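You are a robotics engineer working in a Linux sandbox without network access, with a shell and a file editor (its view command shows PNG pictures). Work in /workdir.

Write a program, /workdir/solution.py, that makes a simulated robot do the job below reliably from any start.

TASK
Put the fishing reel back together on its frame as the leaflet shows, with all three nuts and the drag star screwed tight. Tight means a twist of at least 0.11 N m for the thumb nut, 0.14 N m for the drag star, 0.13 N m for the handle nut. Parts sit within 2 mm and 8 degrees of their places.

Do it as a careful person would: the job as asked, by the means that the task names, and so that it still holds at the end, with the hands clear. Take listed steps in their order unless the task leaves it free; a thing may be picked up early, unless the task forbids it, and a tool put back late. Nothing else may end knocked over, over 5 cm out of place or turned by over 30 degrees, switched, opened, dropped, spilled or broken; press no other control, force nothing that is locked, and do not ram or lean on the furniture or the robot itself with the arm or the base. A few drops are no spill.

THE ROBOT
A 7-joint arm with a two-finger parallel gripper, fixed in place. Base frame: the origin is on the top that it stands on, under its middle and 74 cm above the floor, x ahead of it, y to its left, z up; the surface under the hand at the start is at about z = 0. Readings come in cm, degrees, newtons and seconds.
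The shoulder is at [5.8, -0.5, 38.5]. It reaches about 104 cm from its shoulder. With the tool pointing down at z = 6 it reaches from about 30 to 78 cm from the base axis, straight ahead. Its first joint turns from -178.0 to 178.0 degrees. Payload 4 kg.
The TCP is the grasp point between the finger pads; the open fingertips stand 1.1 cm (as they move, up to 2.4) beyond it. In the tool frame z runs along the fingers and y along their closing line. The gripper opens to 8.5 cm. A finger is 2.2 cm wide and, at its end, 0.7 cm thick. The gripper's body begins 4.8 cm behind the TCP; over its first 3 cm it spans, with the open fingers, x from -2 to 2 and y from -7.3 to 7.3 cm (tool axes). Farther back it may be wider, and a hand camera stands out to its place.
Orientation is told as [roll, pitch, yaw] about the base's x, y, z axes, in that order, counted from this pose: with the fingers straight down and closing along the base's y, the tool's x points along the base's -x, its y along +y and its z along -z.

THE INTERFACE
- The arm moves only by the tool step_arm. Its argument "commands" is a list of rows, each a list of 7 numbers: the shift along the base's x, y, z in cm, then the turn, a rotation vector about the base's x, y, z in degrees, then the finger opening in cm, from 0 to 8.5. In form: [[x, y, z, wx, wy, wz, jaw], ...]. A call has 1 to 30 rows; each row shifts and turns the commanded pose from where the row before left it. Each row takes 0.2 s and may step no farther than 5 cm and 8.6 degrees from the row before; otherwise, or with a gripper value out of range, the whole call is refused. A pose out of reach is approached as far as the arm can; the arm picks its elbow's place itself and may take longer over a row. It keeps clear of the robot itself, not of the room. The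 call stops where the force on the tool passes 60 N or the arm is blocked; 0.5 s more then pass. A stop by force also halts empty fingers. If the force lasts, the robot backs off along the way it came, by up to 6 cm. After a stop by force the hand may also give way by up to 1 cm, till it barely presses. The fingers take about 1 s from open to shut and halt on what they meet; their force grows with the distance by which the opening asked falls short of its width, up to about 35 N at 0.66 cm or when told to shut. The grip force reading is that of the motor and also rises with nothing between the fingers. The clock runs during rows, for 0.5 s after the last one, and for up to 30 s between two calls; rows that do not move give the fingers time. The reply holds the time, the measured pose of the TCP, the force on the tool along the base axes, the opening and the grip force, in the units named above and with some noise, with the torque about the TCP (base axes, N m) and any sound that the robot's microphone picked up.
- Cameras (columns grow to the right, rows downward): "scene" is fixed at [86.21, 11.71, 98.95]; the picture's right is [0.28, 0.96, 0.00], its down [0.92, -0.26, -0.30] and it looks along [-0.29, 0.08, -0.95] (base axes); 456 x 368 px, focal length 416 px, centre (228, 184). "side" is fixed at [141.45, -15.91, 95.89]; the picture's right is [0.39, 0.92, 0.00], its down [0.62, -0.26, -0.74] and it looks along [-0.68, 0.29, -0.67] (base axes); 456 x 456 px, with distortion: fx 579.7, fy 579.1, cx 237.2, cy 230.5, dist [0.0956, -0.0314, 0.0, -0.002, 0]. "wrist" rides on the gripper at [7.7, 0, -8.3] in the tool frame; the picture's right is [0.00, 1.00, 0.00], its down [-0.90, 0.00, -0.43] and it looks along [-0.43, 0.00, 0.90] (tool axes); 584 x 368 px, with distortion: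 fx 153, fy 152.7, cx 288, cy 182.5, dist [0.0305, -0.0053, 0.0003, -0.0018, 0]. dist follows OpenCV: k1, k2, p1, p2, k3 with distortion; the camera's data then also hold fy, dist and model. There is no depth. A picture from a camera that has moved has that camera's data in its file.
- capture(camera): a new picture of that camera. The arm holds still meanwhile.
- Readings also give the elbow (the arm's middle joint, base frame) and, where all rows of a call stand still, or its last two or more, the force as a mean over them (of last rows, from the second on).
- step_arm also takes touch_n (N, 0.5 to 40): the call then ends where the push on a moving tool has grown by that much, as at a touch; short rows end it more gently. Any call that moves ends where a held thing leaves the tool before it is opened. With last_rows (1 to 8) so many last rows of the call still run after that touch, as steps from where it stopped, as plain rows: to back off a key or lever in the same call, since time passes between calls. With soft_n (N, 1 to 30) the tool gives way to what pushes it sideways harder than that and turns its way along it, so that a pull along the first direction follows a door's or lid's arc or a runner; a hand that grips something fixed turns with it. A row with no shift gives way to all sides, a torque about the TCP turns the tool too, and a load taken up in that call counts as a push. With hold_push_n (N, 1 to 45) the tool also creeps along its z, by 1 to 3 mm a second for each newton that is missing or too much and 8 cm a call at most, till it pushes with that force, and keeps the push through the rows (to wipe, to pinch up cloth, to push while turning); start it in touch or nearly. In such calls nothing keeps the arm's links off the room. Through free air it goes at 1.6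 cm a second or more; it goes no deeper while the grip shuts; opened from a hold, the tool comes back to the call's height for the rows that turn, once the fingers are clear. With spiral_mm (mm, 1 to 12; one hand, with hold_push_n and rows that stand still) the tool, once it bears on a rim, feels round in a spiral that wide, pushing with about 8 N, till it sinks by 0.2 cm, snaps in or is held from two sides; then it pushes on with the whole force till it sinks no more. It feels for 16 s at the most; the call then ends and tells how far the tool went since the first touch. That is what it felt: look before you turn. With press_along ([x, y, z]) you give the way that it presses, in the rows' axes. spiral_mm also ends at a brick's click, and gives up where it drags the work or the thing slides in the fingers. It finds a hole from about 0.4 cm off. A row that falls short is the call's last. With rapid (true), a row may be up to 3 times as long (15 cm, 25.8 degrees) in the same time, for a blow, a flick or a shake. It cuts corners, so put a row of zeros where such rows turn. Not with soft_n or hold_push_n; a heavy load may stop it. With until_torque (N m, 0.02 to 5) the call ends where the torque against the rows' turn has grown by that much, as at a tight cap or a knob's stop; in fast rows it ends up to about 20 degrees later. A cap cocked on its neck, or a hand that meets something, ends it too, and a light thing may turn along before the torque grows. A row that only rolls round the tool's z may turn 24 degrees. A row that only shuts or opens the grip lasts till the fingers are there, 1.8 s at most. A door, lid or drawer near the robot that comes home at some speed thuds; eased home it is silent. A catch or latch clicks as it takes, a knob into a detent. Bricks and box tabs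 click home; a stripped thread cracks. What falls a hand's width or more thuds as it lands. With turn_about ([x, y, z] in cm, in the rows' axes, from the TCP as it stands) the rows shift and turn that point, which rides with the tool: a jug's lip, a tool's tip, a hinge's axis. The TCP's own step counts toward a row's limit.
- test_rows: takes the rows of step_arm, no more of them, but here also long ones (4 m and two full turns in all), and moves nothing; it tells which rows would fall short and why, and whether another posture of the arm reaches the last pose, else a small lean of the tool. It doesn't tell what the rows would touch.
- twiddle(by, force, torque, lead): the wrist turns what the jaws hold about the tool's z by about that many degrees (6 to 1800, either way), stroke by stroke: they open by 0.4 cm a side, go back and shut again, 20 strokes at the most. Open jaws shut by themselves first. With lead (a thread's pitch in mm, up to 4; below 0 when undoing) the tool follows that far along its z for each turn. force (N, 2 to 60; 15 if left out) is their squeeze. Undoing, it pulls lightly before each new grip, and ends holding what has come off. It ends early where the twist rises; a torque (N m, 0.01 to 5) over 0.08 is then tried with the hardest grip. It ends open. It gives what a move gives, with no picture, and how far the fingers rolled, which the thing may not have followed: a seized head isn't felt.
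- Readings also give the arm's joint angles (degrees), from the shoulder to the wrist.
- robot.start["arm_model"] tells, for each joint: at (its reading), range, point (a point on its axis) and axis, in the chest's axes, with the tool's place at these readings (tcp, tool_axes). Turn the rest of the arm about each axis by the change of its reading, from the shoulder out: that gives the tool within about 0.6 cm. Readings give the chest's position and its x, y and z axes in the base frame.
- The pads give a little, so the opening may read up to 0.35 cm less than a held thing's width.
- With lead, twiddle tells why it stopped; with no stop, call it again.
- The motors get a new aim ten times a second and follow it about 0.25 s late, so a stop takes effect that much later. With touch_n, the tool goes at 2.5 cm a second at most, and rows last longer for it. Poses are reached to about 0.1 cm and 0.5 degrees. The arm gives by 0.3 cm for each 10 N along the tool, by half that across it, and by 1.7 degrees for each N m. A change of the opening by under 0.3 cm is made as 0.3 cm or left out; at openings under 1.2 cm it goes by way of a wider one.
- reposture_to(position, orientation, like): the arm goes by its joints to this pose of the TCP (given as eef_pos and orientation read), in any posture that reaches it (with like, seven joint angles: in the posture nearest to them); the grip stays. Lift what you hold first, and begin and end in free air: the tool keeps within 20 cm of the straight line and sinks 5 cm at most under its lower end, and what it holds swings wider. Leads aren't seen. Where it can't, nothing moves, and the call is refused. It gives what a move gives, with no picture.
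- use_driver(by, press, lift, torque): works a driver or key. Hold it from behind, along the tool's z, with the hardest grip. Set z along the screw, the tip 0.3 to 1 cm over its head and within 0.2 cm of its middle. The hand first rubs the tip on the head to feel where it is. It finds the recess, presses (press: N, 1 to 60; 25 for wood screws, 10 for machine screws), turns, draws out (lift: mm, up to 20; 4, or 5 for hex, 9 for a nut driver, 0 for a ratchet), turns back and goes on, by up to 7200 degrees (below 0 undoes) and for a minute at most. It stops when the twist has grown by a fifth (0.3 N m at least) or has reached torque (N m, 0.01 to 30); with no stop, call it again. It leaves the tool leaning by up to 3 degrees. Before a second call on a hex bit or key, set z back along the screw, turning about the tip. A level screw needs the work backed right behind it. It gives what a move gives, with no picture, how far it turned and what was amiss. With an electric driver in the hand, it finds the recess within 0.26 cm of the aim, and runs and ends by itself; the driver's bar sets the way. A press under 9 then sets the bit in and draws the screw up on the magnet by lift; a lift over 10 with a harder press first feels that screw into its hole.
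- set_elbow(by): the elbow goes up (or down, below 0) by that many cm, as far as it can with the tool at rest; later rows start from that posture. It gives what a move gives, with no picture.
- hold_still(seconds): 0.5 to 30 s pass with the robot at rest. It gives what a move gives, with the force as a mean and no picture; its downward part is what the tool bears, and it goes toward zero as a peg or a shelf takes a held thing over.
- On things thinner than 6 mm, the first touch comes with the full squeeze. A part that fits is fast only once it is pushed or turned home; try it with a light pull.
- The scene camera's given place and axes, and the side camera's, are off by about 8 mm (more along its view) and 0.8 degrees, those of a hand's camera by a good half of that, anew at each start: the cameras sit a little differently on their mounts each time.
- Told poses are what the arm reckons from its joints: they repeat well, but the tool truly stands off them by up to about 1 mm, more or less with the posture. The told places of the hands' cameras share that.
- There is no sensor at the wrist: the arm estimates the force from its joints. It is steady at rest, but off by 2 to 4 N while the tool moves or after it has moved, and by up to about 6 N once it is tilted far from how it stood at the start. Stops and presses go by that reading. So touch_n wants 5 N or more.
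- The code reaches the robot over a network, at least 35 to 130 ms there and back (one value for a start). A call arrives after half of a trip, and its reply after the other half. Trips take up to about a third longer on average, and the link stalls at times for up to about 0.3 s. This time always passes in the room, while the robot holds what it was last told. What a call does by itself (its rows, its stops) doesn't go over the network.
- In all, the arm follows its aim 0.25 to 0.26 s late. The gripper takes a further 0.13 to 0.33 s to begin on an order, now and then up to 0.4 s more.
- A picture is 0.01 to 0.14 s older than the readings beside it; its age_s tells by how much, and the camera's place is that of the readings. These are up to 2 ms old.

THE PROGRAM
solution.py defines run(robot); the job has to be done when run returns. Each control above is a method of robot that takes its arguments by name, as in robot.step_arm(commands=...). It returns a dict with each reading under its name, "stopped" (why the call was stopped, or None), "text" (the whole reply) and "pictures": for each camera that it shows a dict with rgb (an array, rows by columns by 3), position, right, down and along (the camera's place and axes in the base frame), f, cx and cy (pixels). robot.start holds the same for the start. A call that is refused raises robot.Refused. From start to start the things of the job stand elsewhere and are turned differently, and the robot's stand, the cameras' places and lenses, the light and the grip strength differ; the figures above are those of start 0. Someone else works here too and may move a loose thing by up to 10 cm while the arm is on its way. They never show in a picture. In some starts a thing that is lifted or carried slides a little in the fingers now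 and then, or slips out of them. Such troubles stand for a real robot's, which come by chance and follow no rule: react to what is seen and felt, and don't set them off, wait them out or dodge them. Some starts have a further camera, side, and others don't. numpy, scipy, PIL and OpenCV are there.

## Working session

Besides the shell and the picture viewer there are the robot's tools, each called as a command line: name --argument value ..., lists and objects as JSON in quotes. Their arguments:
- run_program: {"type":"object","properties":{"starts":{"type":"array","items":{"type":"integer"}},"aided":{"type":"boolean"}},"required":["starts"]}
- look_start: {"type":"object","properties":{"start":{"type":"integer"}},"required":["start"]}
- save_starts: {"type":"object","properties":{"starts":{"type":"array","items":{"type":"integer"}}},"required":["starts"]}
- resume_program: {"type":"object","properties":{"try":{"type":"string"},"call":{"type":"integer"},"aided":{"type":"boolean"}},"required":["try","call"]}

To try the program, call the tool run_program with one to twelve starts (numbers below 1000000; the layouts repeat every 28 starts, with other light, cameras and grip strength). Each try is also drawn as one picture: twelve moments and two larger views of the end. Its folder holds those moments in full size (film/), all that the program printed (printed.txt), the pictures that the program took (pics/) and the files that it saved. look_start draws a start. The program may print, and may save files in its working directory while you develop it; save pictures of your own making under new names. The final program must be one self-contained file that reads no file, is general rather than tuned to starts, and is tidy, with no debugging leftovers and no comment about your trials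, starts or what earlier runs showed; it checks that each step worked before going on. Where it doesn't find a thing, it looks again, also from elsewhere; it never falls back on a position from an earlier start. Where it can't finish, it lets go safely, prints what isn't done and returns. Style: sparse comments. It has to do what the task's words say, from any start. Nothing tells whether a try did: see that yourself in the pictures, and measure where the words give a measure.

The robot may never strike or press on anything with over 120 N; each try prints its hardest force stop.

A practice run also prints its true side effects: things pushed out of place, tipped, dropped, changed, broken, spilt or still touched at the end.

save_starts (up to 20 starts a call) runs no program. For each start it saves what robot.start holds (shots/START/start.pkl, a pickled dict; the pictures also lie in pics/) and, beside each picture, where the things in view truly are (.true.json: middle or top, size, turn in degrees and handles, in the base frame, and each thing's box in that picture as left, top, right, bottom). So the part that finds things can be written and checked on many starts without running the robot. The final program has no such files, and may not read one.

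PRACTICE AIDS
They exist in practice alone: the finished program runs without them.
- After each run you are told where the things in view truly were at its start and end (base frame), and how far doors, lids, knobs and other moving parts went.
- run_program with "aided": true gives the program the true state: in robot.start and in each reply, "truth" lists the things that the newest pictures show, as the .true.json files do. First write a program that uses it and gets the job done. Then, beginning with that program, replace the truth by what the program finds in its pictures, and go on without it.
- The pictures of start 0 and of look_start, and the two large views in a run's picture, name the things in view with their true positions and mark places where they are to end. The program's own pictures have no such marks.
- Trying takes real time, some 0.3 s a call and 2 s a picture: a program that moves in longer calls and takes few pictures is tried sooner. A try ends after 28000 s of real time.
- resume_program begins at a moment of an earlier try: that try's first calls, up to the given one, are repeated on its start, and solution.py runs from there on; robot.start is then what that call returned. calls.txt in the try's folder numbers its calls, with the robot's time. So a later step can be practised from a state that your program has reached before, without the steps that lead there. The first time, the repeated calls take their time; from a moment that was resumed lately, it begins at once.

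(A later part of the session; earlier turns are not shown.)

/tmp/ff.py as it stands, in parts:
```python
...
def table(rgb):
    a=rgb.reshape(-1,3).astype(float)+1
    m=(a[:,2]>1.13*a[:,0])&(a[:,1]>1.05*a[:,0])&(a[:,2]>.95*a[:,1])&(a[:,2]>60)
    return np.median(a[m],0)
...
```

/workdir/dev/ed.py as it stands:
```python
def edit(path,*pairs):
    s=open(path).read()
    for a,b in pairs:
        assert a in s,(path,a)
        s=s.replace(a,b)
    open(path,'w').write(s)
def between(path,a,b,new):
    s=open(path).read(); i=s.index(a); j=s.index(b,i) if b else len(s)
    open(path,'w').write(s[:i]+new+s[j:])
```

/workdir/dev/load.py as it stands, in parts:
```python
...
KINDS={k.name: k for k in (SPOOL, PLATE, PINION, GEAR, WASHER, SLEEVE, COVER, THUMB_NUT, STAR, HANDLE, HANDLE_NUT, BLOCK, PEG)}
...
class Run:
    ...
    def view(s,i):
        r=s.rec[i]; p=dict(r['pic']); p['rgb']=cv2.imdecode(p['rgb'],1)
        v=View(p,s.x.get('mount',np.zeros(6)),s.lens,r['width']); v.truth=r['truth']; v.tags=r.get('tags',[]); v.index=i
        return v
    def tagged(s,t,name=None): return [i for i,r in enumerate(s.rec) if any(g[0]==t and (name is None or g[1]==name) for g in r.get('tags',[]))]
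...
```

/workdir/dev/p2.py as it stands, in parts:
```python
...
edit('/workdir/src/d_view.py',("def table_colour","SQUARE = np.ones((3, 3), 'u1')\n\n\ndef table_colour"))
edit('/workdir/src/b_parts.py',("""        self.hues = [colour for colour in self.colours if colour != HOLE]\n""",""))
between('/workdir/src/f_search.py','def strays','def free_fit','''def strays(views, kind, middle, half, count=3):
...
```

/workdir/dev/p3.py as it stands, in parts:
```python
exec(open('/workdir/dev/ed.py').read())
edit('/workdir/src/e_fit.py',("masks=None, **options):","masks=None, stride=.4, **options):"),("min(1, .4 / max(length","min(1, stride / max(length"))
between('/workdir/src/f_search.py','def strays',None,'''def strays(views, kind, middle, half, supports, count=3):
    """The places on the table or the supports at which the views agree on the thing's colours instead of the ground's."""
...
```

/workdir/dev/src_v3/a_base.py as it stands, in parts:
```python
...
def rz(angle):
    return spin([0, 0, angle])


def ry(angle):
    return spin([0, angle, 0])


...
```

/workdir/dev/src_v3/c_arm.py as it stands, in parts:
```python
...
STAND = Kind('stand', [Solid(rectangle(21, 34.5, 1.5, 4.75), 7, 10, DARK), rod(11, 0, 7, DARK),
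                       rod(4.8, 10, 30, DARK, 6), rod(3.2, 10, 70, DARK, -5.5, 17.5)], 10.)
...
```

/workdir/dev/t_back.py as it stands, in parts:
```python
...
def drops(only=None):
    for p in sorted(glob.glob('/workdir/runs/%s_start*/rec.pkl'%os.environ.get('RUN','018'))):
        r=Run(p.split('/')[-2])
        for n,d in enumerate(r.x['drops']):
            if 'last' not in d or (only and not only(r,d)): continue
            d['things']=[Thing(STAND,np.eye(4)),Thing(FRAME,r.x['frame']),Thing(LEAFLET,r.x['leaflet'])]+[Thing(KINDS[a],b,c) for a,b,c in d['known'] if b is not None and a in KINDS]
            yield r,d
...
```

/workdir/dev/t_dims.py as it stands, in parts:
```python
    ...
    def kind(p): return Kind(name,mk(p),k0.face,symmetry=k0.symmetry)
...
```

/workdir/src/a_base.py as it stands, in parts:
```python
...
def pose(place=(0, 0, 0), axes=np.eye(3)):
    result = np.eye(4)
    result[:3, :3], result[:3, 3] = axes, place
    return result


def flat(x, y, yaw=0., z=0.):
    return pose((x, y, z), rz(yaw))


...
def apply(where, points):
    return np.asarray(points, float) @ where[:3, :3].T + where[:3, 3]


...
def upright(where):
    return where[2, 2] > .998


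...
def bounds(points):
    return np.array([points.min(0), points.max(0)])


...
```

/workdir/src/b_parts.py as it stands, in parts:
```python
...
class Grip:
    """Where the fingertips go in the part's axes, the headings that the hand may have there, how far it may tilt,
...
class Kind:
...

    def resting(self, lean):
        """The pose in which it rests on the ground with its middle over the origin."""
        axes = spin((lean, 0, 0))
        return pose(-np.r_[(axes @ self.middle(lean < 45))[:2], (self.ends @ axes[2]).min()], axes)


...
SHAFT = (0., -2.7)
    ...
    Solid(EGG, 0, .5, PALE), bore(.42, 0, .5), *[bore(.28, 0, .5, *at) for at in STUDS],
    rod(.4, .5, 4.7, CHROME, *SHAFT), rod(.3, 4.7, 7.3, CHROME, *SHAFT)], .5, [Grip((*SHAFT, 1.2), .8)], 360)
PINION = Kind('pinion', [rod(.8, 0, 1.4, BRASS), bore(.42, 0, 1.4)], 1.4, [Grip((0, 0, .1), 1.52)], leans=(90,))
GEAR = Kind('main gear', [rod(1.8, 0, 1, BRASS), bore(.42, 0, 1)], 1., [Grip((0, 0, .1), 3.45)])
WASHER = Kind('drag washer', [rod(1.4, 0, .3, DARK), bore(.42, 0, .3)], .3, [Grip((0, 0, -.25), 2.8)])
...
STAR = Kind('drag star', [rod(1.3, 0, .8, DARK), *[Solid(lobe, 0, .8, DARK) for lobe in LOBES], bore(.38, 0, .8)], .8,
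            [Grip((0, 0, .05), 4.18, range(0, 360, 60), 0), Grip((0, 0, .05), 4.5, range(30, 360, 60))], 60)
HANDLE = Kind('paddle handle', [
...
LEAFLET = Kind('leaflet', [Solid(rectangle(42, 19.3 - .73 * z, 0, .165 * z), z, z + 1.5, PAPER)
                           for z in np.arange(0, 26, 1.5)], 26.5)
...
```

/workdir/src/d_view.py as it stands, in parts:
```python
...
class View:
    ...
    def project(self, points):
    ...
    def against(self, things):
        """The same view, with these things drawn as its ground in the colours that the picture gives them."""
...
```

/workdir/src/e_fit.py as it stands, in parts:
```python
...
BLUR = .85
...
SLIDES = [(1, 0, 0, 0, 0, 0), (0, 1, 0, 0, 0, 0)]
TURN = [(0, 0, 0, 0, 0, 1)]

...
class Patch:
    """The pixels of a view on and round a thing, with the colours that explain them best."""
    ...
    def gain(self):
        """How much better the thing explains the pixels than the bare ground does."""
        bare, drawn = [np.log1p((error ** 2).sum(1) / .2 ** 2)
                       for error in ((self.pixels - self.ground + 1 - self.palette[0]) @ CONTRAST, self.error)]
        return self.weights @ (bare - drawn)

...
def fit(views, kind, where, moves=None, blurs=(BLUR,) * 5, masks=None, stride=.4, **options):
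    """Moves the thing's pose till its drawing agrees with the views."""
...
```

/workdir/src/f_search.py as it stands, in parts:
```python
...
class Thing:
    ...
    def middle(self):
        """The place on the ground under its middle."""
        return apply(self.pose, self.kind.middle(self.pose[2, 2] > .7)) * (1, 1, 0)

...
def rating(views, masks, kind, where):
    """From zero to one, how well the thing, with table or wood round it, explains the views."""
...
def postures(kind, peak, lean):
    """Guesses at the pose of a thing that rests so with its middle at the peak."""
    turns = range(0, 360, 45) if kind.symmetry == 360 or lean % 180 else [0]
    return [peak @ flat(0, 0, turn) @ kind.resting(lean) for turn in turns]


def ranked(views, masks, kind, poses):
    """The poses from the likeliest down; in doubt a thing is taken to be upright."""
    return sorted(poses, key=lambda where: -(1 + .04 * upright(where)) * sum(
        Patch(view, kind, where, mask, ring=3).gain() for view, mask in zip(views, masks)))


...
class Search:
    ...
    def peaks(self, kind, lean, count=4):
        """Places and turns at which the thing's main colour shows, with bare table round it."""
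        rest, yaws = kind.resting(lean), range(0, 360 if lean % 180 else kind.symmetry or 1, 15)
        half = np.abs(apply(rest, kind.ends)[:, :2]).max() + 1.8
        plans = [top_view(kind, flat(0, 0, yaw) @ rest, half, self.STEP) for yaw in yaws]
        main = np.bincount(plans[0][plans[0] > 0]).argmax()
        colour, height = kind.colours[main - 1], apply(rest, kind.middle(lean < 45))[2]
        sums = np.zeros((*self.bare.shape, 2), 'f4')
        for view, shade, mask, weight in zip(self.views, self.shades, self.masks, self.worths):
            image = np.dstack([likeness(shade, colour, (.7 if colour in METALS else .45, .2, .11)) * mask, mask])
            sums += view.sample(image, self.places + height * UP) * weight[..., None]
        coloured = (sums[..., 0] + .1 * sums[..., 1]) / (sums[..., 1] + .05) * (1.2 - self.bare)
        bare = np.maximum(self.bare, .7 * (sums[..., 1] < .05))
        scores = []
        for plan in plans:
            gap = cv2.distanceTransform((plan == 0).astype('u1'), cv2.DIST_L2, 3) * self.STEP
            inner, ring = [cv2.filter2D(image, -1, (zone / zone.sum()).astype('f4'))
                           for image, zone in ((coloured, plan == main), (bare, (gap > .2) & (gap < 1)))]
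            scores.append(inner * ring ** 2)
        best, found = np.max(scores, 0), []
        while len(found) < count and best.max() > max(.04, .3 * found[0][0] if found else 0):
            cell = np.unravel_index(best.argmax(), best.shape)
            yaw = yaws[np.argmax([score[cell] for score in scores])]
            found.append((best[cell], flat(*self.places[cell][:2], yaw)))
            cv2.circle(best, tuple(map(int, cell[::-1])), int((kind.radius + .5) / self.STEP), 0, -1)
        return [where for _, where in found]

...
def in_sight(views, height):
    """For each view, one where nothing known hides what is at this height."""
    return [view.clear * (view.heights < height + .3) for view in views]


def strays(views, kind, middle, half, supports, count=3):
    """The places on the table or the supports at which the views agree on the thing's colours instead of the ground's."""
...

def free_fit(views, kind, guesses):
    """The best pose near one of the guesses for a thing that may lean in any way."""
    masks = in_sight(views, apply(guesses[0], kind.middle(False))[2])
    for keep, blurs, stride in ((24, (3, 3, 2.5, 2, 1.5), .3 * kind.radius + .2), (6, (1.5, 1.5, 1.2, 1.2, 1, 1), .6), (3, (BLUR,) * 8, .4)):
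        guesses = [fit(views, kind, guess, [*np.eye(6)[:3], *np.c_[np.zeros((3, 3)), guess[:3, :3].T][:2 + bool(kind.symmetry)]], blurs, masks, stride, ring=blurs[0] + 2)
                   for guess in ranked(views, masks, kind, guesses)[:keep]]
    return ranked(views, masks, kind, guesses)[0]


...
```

View /workdir/pics/m.png

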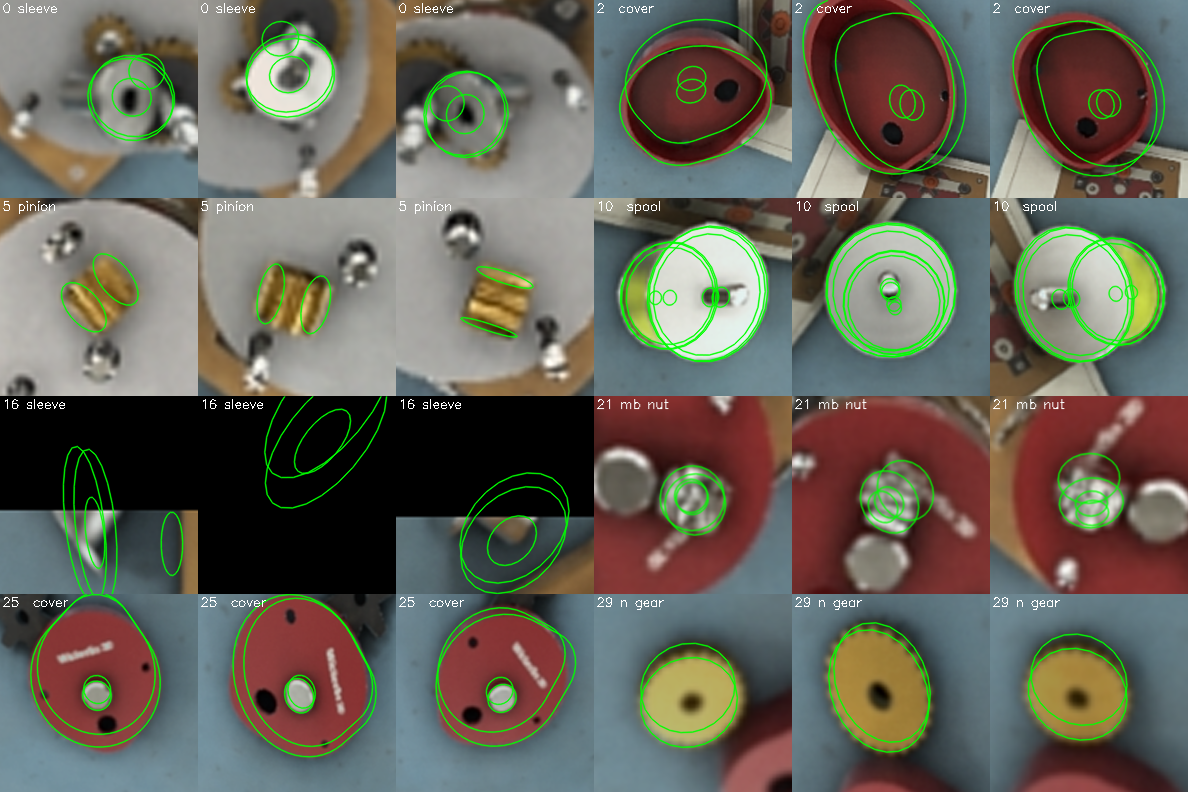

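```bash
cd /workdir; cat > dev/p4.py <<'EOF'
exec(open('/workdir/dev/ed.py').read())
between('/workdir/src/f_search.py','def free_fit',None,'''def centred(kind, axes, place):
    return pose(place - axes @ kind.middle(False), axes)


def fallen_pose(views, kind, place):
    """The pose of a thing with its middle near that place, and whether it rests otherwise than on the bare table."""
    masks = in_sight(views, place[2])

    def refined(guesses, moves):
        for keep, blurs, stride in ((20, (3, 3, 2.5, 2, 1.5), .3 * kind.radius + .2), (5, (1.5, 1.5, 1.2, 1.2, 1, 1), .6),
                                    (2, (BLUR,) * 6, .4)):
            guesses = [fit(views, kind, guess, moves, blurs, masks, stride, ring=blurs[0] + 2)
                       for guess in ranked(views, masks, kind, guesses)[:keep]]
        return ranked(views, masks, kind, guesses)[0]

    rests = [where for lean in (0, *kind.leans) for where in postures(kind, pose(place * (1, 1, 0)), lean)]
    poses = [refined(rests, SLIDES + TURN), refined([centred(kind, rest[:3, :3], place) for rest in rests], SLIDES + RISE + TURN)]
    tumbled = [centred(kind, axes, place) for axes in Rotation.random(40 + kind.symmetry, random_state=0).as_matrix()]
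    free = refined(poses + tumbled, SLIDES + RISE + TIPS + TURN)
    turned = [centred(kind, free[:3, :3] @ rz(turn) @ ry(flip), apply(free, kind.middle(False)))
              for turn in range(0, kind.symmetry or 1, 45) for flip in (0, 180)]
    poses.append(refined(turned, SLIDES + RISE + TIPS + TURN))
    gains = [sum(Patch(view, kind, where, mask, ring=3).gain() for view, mask in zip(views, masks)) for where in poses]
    return poses, gains
''')
edit('/workdir/src/e_fit.py',("TURN = [","RISE = [(0, 0, 1, 0, 0, 0)]\nTIPS = [(0, 0, 0, 1, 0, 0), (0, 0, 0, 0, 1, 0)]\nTURN = ["))
edit('/workdir/src/b_parts.py',("[Grip((*SHAFT, 1.2), .8)], 360)","[Grip((*SHAFT, 1.2), .8)], 360)"),("[Grip((0, 0, .1), 3.45)])","[Grip((0, 0, .1), 3.45)], leans=(90,))"))
EOF
python dev/p4.py; cat > dev/t_any.py <<'EOF'
exec(open('/workdir/dev/t_back.py').read())
part=int(sys.argv[1]); mode=sys.argv[2]
def cases():
    if mode=='hard':
        for n,(r,d) in enumerate(drops(lambda r,d:'close' in d and d['last']>d['close']+1)):
            if n not in (24,31,18,3,16,8): yield n,r,d,range(d['close'],d['last'])
    else:
        for n,(r,d) in enumerate(drops(lambda r,d:'OK' in d['result'])):
            i=next((i for i in r.tagged('look',d['name']) if d['first']<i<d['last']),None)
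            if i is not None and not r.rec[i+1].get('tags') and not r.rec[i+2].get('tags'): yield n,r,d,range(i,i+3)
for m,(n,r,d,idx) in enumerate(cases()):
    if m%2!=part: continue
    vs=[r.view(i) for i in idx]; v=vs[0]; k=KINDS[d['name']]
    ts=[t for t in v.truth or [] if t['name']==d['name']]
    if not ts: continue
    t=min(ts,key=lambda t:np.linalg.norm(v.project(t['centre'])-v.centre)); c=np.array(t['centre'])
    sup=np.vstack([t.cloud for t in d['things'] if t.kind not in (STAND,LEAFLET)])
    t0=time.time(); ws=[v.against(d['things']) for v in vs]
    ps=strays(ws,k,c+(1,-1,0),k.radius+3,sup,1)
    poses,gains=fallen_pose(ws,k,ps[0])
    print(n,r.path[9:],k.name[-6:].strip(),'z',c[2],'t',t['tilt'],'pk %.1f'%np.linalg.norm(ps[0]-c),*['| %.2f t%.0f g%.2f s%.2f'%(np.linalg.norm(apply(w,bounds(k.ends).mean(0))-c),np.degrees(np.arccos(np.clip(w[2,2],-1,1))),g/max(gains),rating(ws,in_sight(ws,ps[0][2]),k,w)) for w,g in zip(poses,gains)],'%.0fs'%(time.time()-t0),flush=True)
EOF
export OMP_NUM_THREADS=1 OPENBLAS_NUM_THREADS=1; (python dev/t_any.py 0 hard > /tmp/a0 2>&1 & python dev/t_any.py 1 hard > /tmp/a1 2>&1; wait); cat /tmp/a0 /tmp/a1 | sort -n
```

```text
0 10 sleeve z 10.3 t 137 pk 1.6 | 9.35 t107 g0.19 s0.51 | 1.62 t0 g0.81 s0.53 | 0.10 t136 g1.00 s0.48 13s
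1 11 plate z 3.1 t 111 pk 2.9 | 3.40 t0 g0.41 s0.21 | 3.87 t0 g0.45 s0.22 | 1.46 t55 g1.00 s0.23 67s
2 11 cover z 2.1 t 170 pk 2.5 | 0.74 t0 g0.40 s0.22 | 1.28 t0 g0.93 s0.37 | 1.18 t35 g1.00 s0.42 87s
4 11 g star z 2.1 t 90 pk 0.7 | 1.79 t0 g0.91 s0.36 | 1.40 t0 g1.00 s0.36 | 0.65 t87 g0.59 s0.53 11s
5 12 pinion z 9.6 t 90 pk 0.4 | 9.12 t90 g0.15 s0.25 | 0.11 t90 g0.99 s0.75 | 0.14 t111 g1.00 s0.67 8s
6 12 washer z 1.6 t 180 pk 0.8 | 1.48 t0 g0.68 s0.45 | 0.04 t0 g1.00 s0.73 | 0.03 t4 g1.00 s0.73 7s
7 12 cover z 11.7 t 70 pk 1.7 | 10.02 t0 g0.21 s0.22 | 4.72 t0 g0.23 s0.22 | 0.16 t70 g1.00 s0.44 48s
9 12 mb nut z 0.9 t 90 pk 0.3 | 0.12 t90 g1.00 s0.71 | 0.19 t90 g0.99 s0.71 | 0.24 t90 g0.99 s0.71 9s
10 13 spool z 3.9 t 19 pk 0.8 | 0.06 t19 g1.00 s0.51 | 0.05 t19 g0.98 s0.50 | 1.51 t162 g0.99 s0.52 37s
11 13 cover z 3.0 t 15 pk 0.9 | 1.20 t0 g0.70 s0.37 | 0.07 t0 g0.90 s0.53 | 0.11 t14 g1.00 s0.65 68s
12 13 mb nut z 0.9 t 90 pk 0.9 | 0.45 t90 g0.71 s0.30 | 0.39 t90 g0.75 s0.31 | 0.13 t88 g1.00 s0.42 10s
13 15 pinion z 9.6 t 0 pk 0.4 | 9.11 t90 g0.16 s0.28 | 0.06 t0 g1.00 s0.61 | 0.11 t174 g1.00 s0.61 8s
14 16 cover z 2.9 t 13 pk 1.0 | 1.13 t0 g0.75 s0.35 | 0.30 t0 g0.92 s0.50 | 0.03 t13 g1.00 s0.60 74s
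15 2 n gear z 1.7 t 90 pk 0.3 | 0.18 t90 g1.00 s0.61 | 0.15 t90 g0.99 s0.60 | 0.14 t91 g0.99 s0.60 10s
17 2 mb nut z 0.9 t 90 pk 3.7 | 5.31 t48 g0.11 s0.05 | 6.80 t0 g0.39 s0.11 | 8.37 t163 g1.00 s0.24 9s
19 20 plate z 11.2 t 17 pk 3.8 | 7.58 t0 g0.51 s0.38 | 1.27 t0 g0.92 s0.68 | 0.08 t17 g1.00 s0.78 38s
20 24 pinion z 9.6 t 0 pk 0.4 | 9.06 t90 g0.09 s0.12 | 0.17 t0 g0.99 s0.66 | 0.17 t2 g1.00 s0.66 7s
21 24 mb nut z 12.2 t 89 pk 0.3 | 11.54 t48 g0.13 s0.11 | 0.08 t90 g1.00 s0.60 | 0.10 t91 g1.00 s0.61 10s
22 24 g star z 11.8 t 0 pk 1.3 | 11.41 t0 g0.12 s0.18 | 0.17 t0 g0.98 s0.43 | 0.21 t168 g1.00 s0.43 12s
23 7 washer z 9.6 t 25 pk 0.8 | 9.67 t0 g0.03 s0.22 | 0.44 t0 g0.99 s0.70 | 0.24 t26 g1.00 s0.75 7s
25 7 cover z 2.3 t 6 pk 1.8 | 0.50 t0 g0.86 s0.51 | 0.19 t0 g0.99 s0.64 | 0.12 t6 g1.00 s0.67 75s
26 7 mb nut z 0.9 t 90 pk 0.3 | 0.20 t90 g0.96 s0.67 | 0.22 t90 g1.00 s0.67 | 0.21 t86 g1.00 s0.67 10s
27 9 plate z 4.7 t 15 pk 1.3 | 1.53 t0 g0.81 s0.55 | 1.12 t0 g0.95 s0.61 | 0.29 t14 g1.00 s0.68 40s
28 9 pinion z 8.9 t 0 pk 0.3 | 8.18 t90 g0.12 s0.22 | 0.28 t0 g1.00 s0.62 | 0.26 t3 g1.00 s0.62 8s
29 9 n gear z 0.5 t 180 pk 1.5 | 0.35 t0 g1.00 s0.55 | 0.50 t0 g0.98 s0.53 | 0.55 t3 g0.99 s0.52 8s
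30 9 sleeve z 1.0 t 107 pk 0.6 | 0.28 t107 g0.94 s0.53 | 0.28 t107 g0.94 s0.53 | 0.26 t101 g1.00 s0.53 13s
```

```bash
cd /workdir; cat > dev/p5.py <<'EOF'
exec(open('/workdir/dev/ed.py').read())
between('/workdir/src/f_search.py','def fallen_pose',None,'''def fallen_pose(views, kind, place):
    """The pose of a thing with its middle near that place, and whether it rests otherwise than on the bare table."""
    masks = in_sight(views, place[2])

    def merit(where):
        return max(0, gain(views, masks, kind, where)) * rating(views, masks, kind, where)

    def refined(guesses, moves):
        guesses = ranked(views, masks, kind, guesses)
        for keep, blurs, stride in ((16, (3, 3, 2.5, 2, 1.5), .3 * kind.radius + .2), (5, (1.5, 1.5, 1.2, 1, 1), .6),
                                    (2, (BLUR,) * 6, .4)):
            guesses = sorted((fit(views, kind, guess, moves, blurs, masks, stride, ring=blurs[0] + 2)
                              for guess in guesses[:keep]), key=merit, reverse=True)
        return guesses[0]

    rests = [where for lean in (0, *kind.leans) for where in postures(kind, pose(place * (1, 1, 0)), lean)]
    grounded = refined(rests, SLIDES + TURN)
    perched = refined([centred(kind, rest[:3, :3], place) for rest in rests], SLIDES + RISE + TURN)
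    tumbled = [centred(kind, axes, place) for axes in Rotation.random(40 + kind.symmetry, random_state=0).as_matrix()]
    leaning = max(refined(guesses, SLIDES + RISE + TIPS + TURN) for guesses in ([grounded, perched], tumbled))
    leaning = refined([centred(kind, leaning[:3, :3] @ rz(turn) @ ry(flip), apply(leaning, kind.middle(False)))
                       for turn in range(0, kind.symmetry or 1, 45) for flip in (0, 180)], SLIDES + RISE + TIPS + TURN)
    return (grounded, perched, leaning), [merit(where) for where in (grounded, perched, leaning)]
'''.replace("max(refined(guesses, SLIDES + RISE + TIPS + TURN) for guesses in ([grounded, perched], tumbled))","max((refined(guesses, SLIDES + RISE + TIPS + TURN) for guesses in ([grounded, perched], tumbled)), key=merit)"))
edit('/workdir/src/f_search.py',('''def ranked(views, masks, kind, poses):
    """The poses from the likeliest down; in doubt a thing is taken to be upright."""
    return sorted(poses, key=lambda where: -(1 + .04 * upright(where)) * sum(
        Patch(view, kind, where, mask, ring=3).gain() for view, mask in zip(views, masks)))
''','''def gain(views, masks, kind, where):
    return sum(Patch(view, kind, where, mask, ring=3).gain() for view, mask in zip(views, masks))


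def ranked(views, masks, kind, poses):
    """The poses from the likeliest down; in doubt a thing is taken to be upright."""
    return sorted(poses, key=lambda where: -(1 + .04 * upright(where)) * gain(views, masks, kind, where))
'''))
edit('/workdir/src/b_parts.py',("[Grip((*SHAFT, 1.2), .8)], 360)","[Grip((*SHAFT, 1.2), .8)], 360, (108,))"),("range(30, 360, 60))], 60)","range(30, 360, 60))], 60, (90,))"))
edit('/workdir/src/f_search.py',("""    turns = range(0, 360, 45) if kind.symmetry == 360 or lean % 180 else [0]
""","""    turns = range(0, 360, 45) if kind.symmetry == 360 or lean % 180 else range(0, kind.symmetry or 1, 30) if every else [0]
""".replace(" else range(0, kind.symmetry or 1, 30) if every","")))
edit('/workdir/src/f_search.py',("""    rests = [where for lean in (0, *kind.leans) for where in postures(kind, pose(place * (1, 1, 0)), lean)]
""","""    rests = [flat(*place[:2], yaw) @ kind.resting(lean) for lean in (0, *kind.leans) for yaw in kind.yaws(lean, 30)]
"""),("rest, yaws = kind.resting(lean), range(0, 360 if lean % 180 else kind.symmetry or 1, 15)","rest, yaws = kind.resting(lean), kind.yaws(lean, 15)"))
edit('/workdir/src/b_parts.py',("""    def resting(self""","""    def yaws(self, lean, step):
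        return range(0, 360 if lean % 180 else self.symmetry or 1, step)

    def resting(self"""))
EOF
python dev/p5.py;export OMP_NUM_THREADS=1 OPENBLAS_NUM_THREADS=1; (python dev/t_any.py 0 hard > /tmp/a0 2>&1 & python dev/t_any.py 1 hard > /tmp/a1 2>&1; wait); cat /tmp/a0 /tmp/a1 | sort -n | cut -d' ' -f1,3-; (python dev/t_any.py 0 easy > /tmp/b0 2>&1 & python dev/t_any.py 1 easy > /tmp/b1 2>&1) > /dev/null 2>&1 &
```

```text
0 sleeve z 10.3 t 137 pk 1.6 | 9.36 t107 g0.20 s0.51 | 1.65 t0 g0.90 s0.53 | 0.10 t136 g1.00 s0.48 9s
1 plate z 3.1 t 111 pk 2.9 | 0.57 t108 g0.32 s0.36 | 0.93 t108 g0.17 s0.33 | 0.10 t111 g1.00 s0.44 53s
2 cover z 2.1 t 170 pk 2.5 | 0.86 t0 g0.32 s0.26 | 1.48 t0 g0.77 s0.37 | 0.37 t146 g1.00 s0.47 68s
4 g star z 2.1 t 90 pk 0.7 | 0.23 t90 g0.95 s0.57 | 1.47 t0 g0.97 s0.36 | 0.33 t92 g1.00 s0.57 13s
5 pinion z 9.6 t 90 pk 0.4 | 9.12 t90 g0.05 s0.25 | 0.10 t90 g1.00 s0.75 | 0.10 t90 g1.00 s0.75 6s
6 washer z 1.6 t 180 pk 0.8 | 1.49 t0 g0.42 s0.45 | 0.04 t0 g1.00 s0.73 | 0.04 t2 g1.00 s0.73 5s
7 cover z 11.7 t 70 pk 1.7 | 10.10 t0 g0.11 s0.24 | 4.61 t0 g0.11 s0.22 | 0.17 t70 g1.00 s0.44 39s
9 mb nut z 0.9 t 90 pk 0.3 | 0.12 t90 g1.00 s0.71 | 0.21 t90 g0.98 s0.71 | 0.18 t90 g0.99 s0.71 8s
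10 spool z 3.9 t 19 pk 0.8 | 0.06 t19 g1.00 s0.51 | 0.04 t19 g0.98 s0.50 | 1.52 t162 g1.00 s0.52 31s
11 cover z 3.0 t 15 pk 0.9 | 1.20 t0 g0.39 s0.37 | 0.09 t0 g0.72 s0.52 | 0.11 t14 g1.00 s0.65 58s
12 mb nut z 0.9 t 90 pk 0.9 | 0.25 t180 g0.53 s0.34 | 0.32 t90 g0.63 s0.33 | 0.13 t88 g1.00 s0.43 7s
13 pinion z 9.6 t 0 pk 0.4 | 9.10 t90 g0.11 s0.48 | 0.06 t0 g1.00 s0.61 | 0.11 t174 g0.98 s0.60 6s
14 cover z 2.9 t 13 pk 1.0 | 1.13 t0 g0.43 s0.35 | 0.28 t0 g0.78 s0.50 | 0.03 t13 g1.00 s0.59 71s
15 n gear z 1.7 t 90 pk 0.3 | 0.18 t90 g1.00 s0.61 | 0.15 t90 g0.98 s0.60 | 0.16 t89 g0.97 s0.59 8s
17 mb nut z 0.9 t 90 pk 3.7 | 3.51 t90 g0.08 s0.16 | 6.61 t0 g0.18 s0.10 | 8.61 t165 g1.00 s0.23 7s
19 plate z 11.2 t 17 pk 3.8 | 7.58 t0 g0.24 s0.38 | 1.26 t0 g0.79 s0.68 | 6.76 t163 g1.00 s0.81 33s
20 pinion z 9.6 t 0 pk 0.4 | 9.05 t90 g0.02 s0.12 | 0.17 t0 g0.99 s0.66 | 0.17 t178 g1.00 s0.66 6s
21 mb nut z 12.2 t 89 pk 0.3 | 11.48 t48 g0.03 s0.14 | 0.10 t90 g0.98 s0.61 | 0.11 t91 g1.00 s0.61 7s
22 g star z 11.8 t 0 pk 1.3 | 11.41 t0 g0.05 s0.17 | 0.16 t0 g0.99 s0.43 | 0.20 t168 g1.00 s0.43 14s
23 washer z 9.6 t 25 pk 0.8 | 9.67 t0 g0.01 s0.22 | 0.46 t0 g0.92 s0.70 | 0.26 t154 g1.00 s0.75 5s
25 cover z 2.3 t 6 pk 1.8 | 0.50 t0 g0.64 s0.51 | 0.19 t0 g0.93 s0.64 | 0.12 t6 g1.00 s0.67 63s
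26 mb nut z 0.9 t 90 pk 0.3 | 0.20 t90 g0.95 s0.67 | 0.21 t90 g0.99 s0.67 | 0.23 t87 g1.00 s0.67 10s
27 plate z 4.7 t 15 pk 1.3 | 1.53 t0 g0.65 s0.55 | 1.13 t0 g0.84 s0.60 | 6.75 t166 g1.00 s0.68 40s
28 pinion z 8.9 t 0 pk 0.3 | 8.23 t0 g0.05 s0.31 | 0.28 t0 g1.00 s0.62 | 0.24 t4 g0.99 s0.62 7s
29 n gear z 0.5 t 180 pk 1.5 | 0.35 t0 g1.00 s0.55 | 0.49 t0 g0.95 s0.53 | 0.55 t177 g0.95 s0.53 10s
30 sleeve z 1.0 t 107 pk 0.6 | 0.28 t107 g0.94 s0.53 | 0.28 t107 g0.93 s0.53 | 0.26 t101 g1.00 s0.53 14s
```

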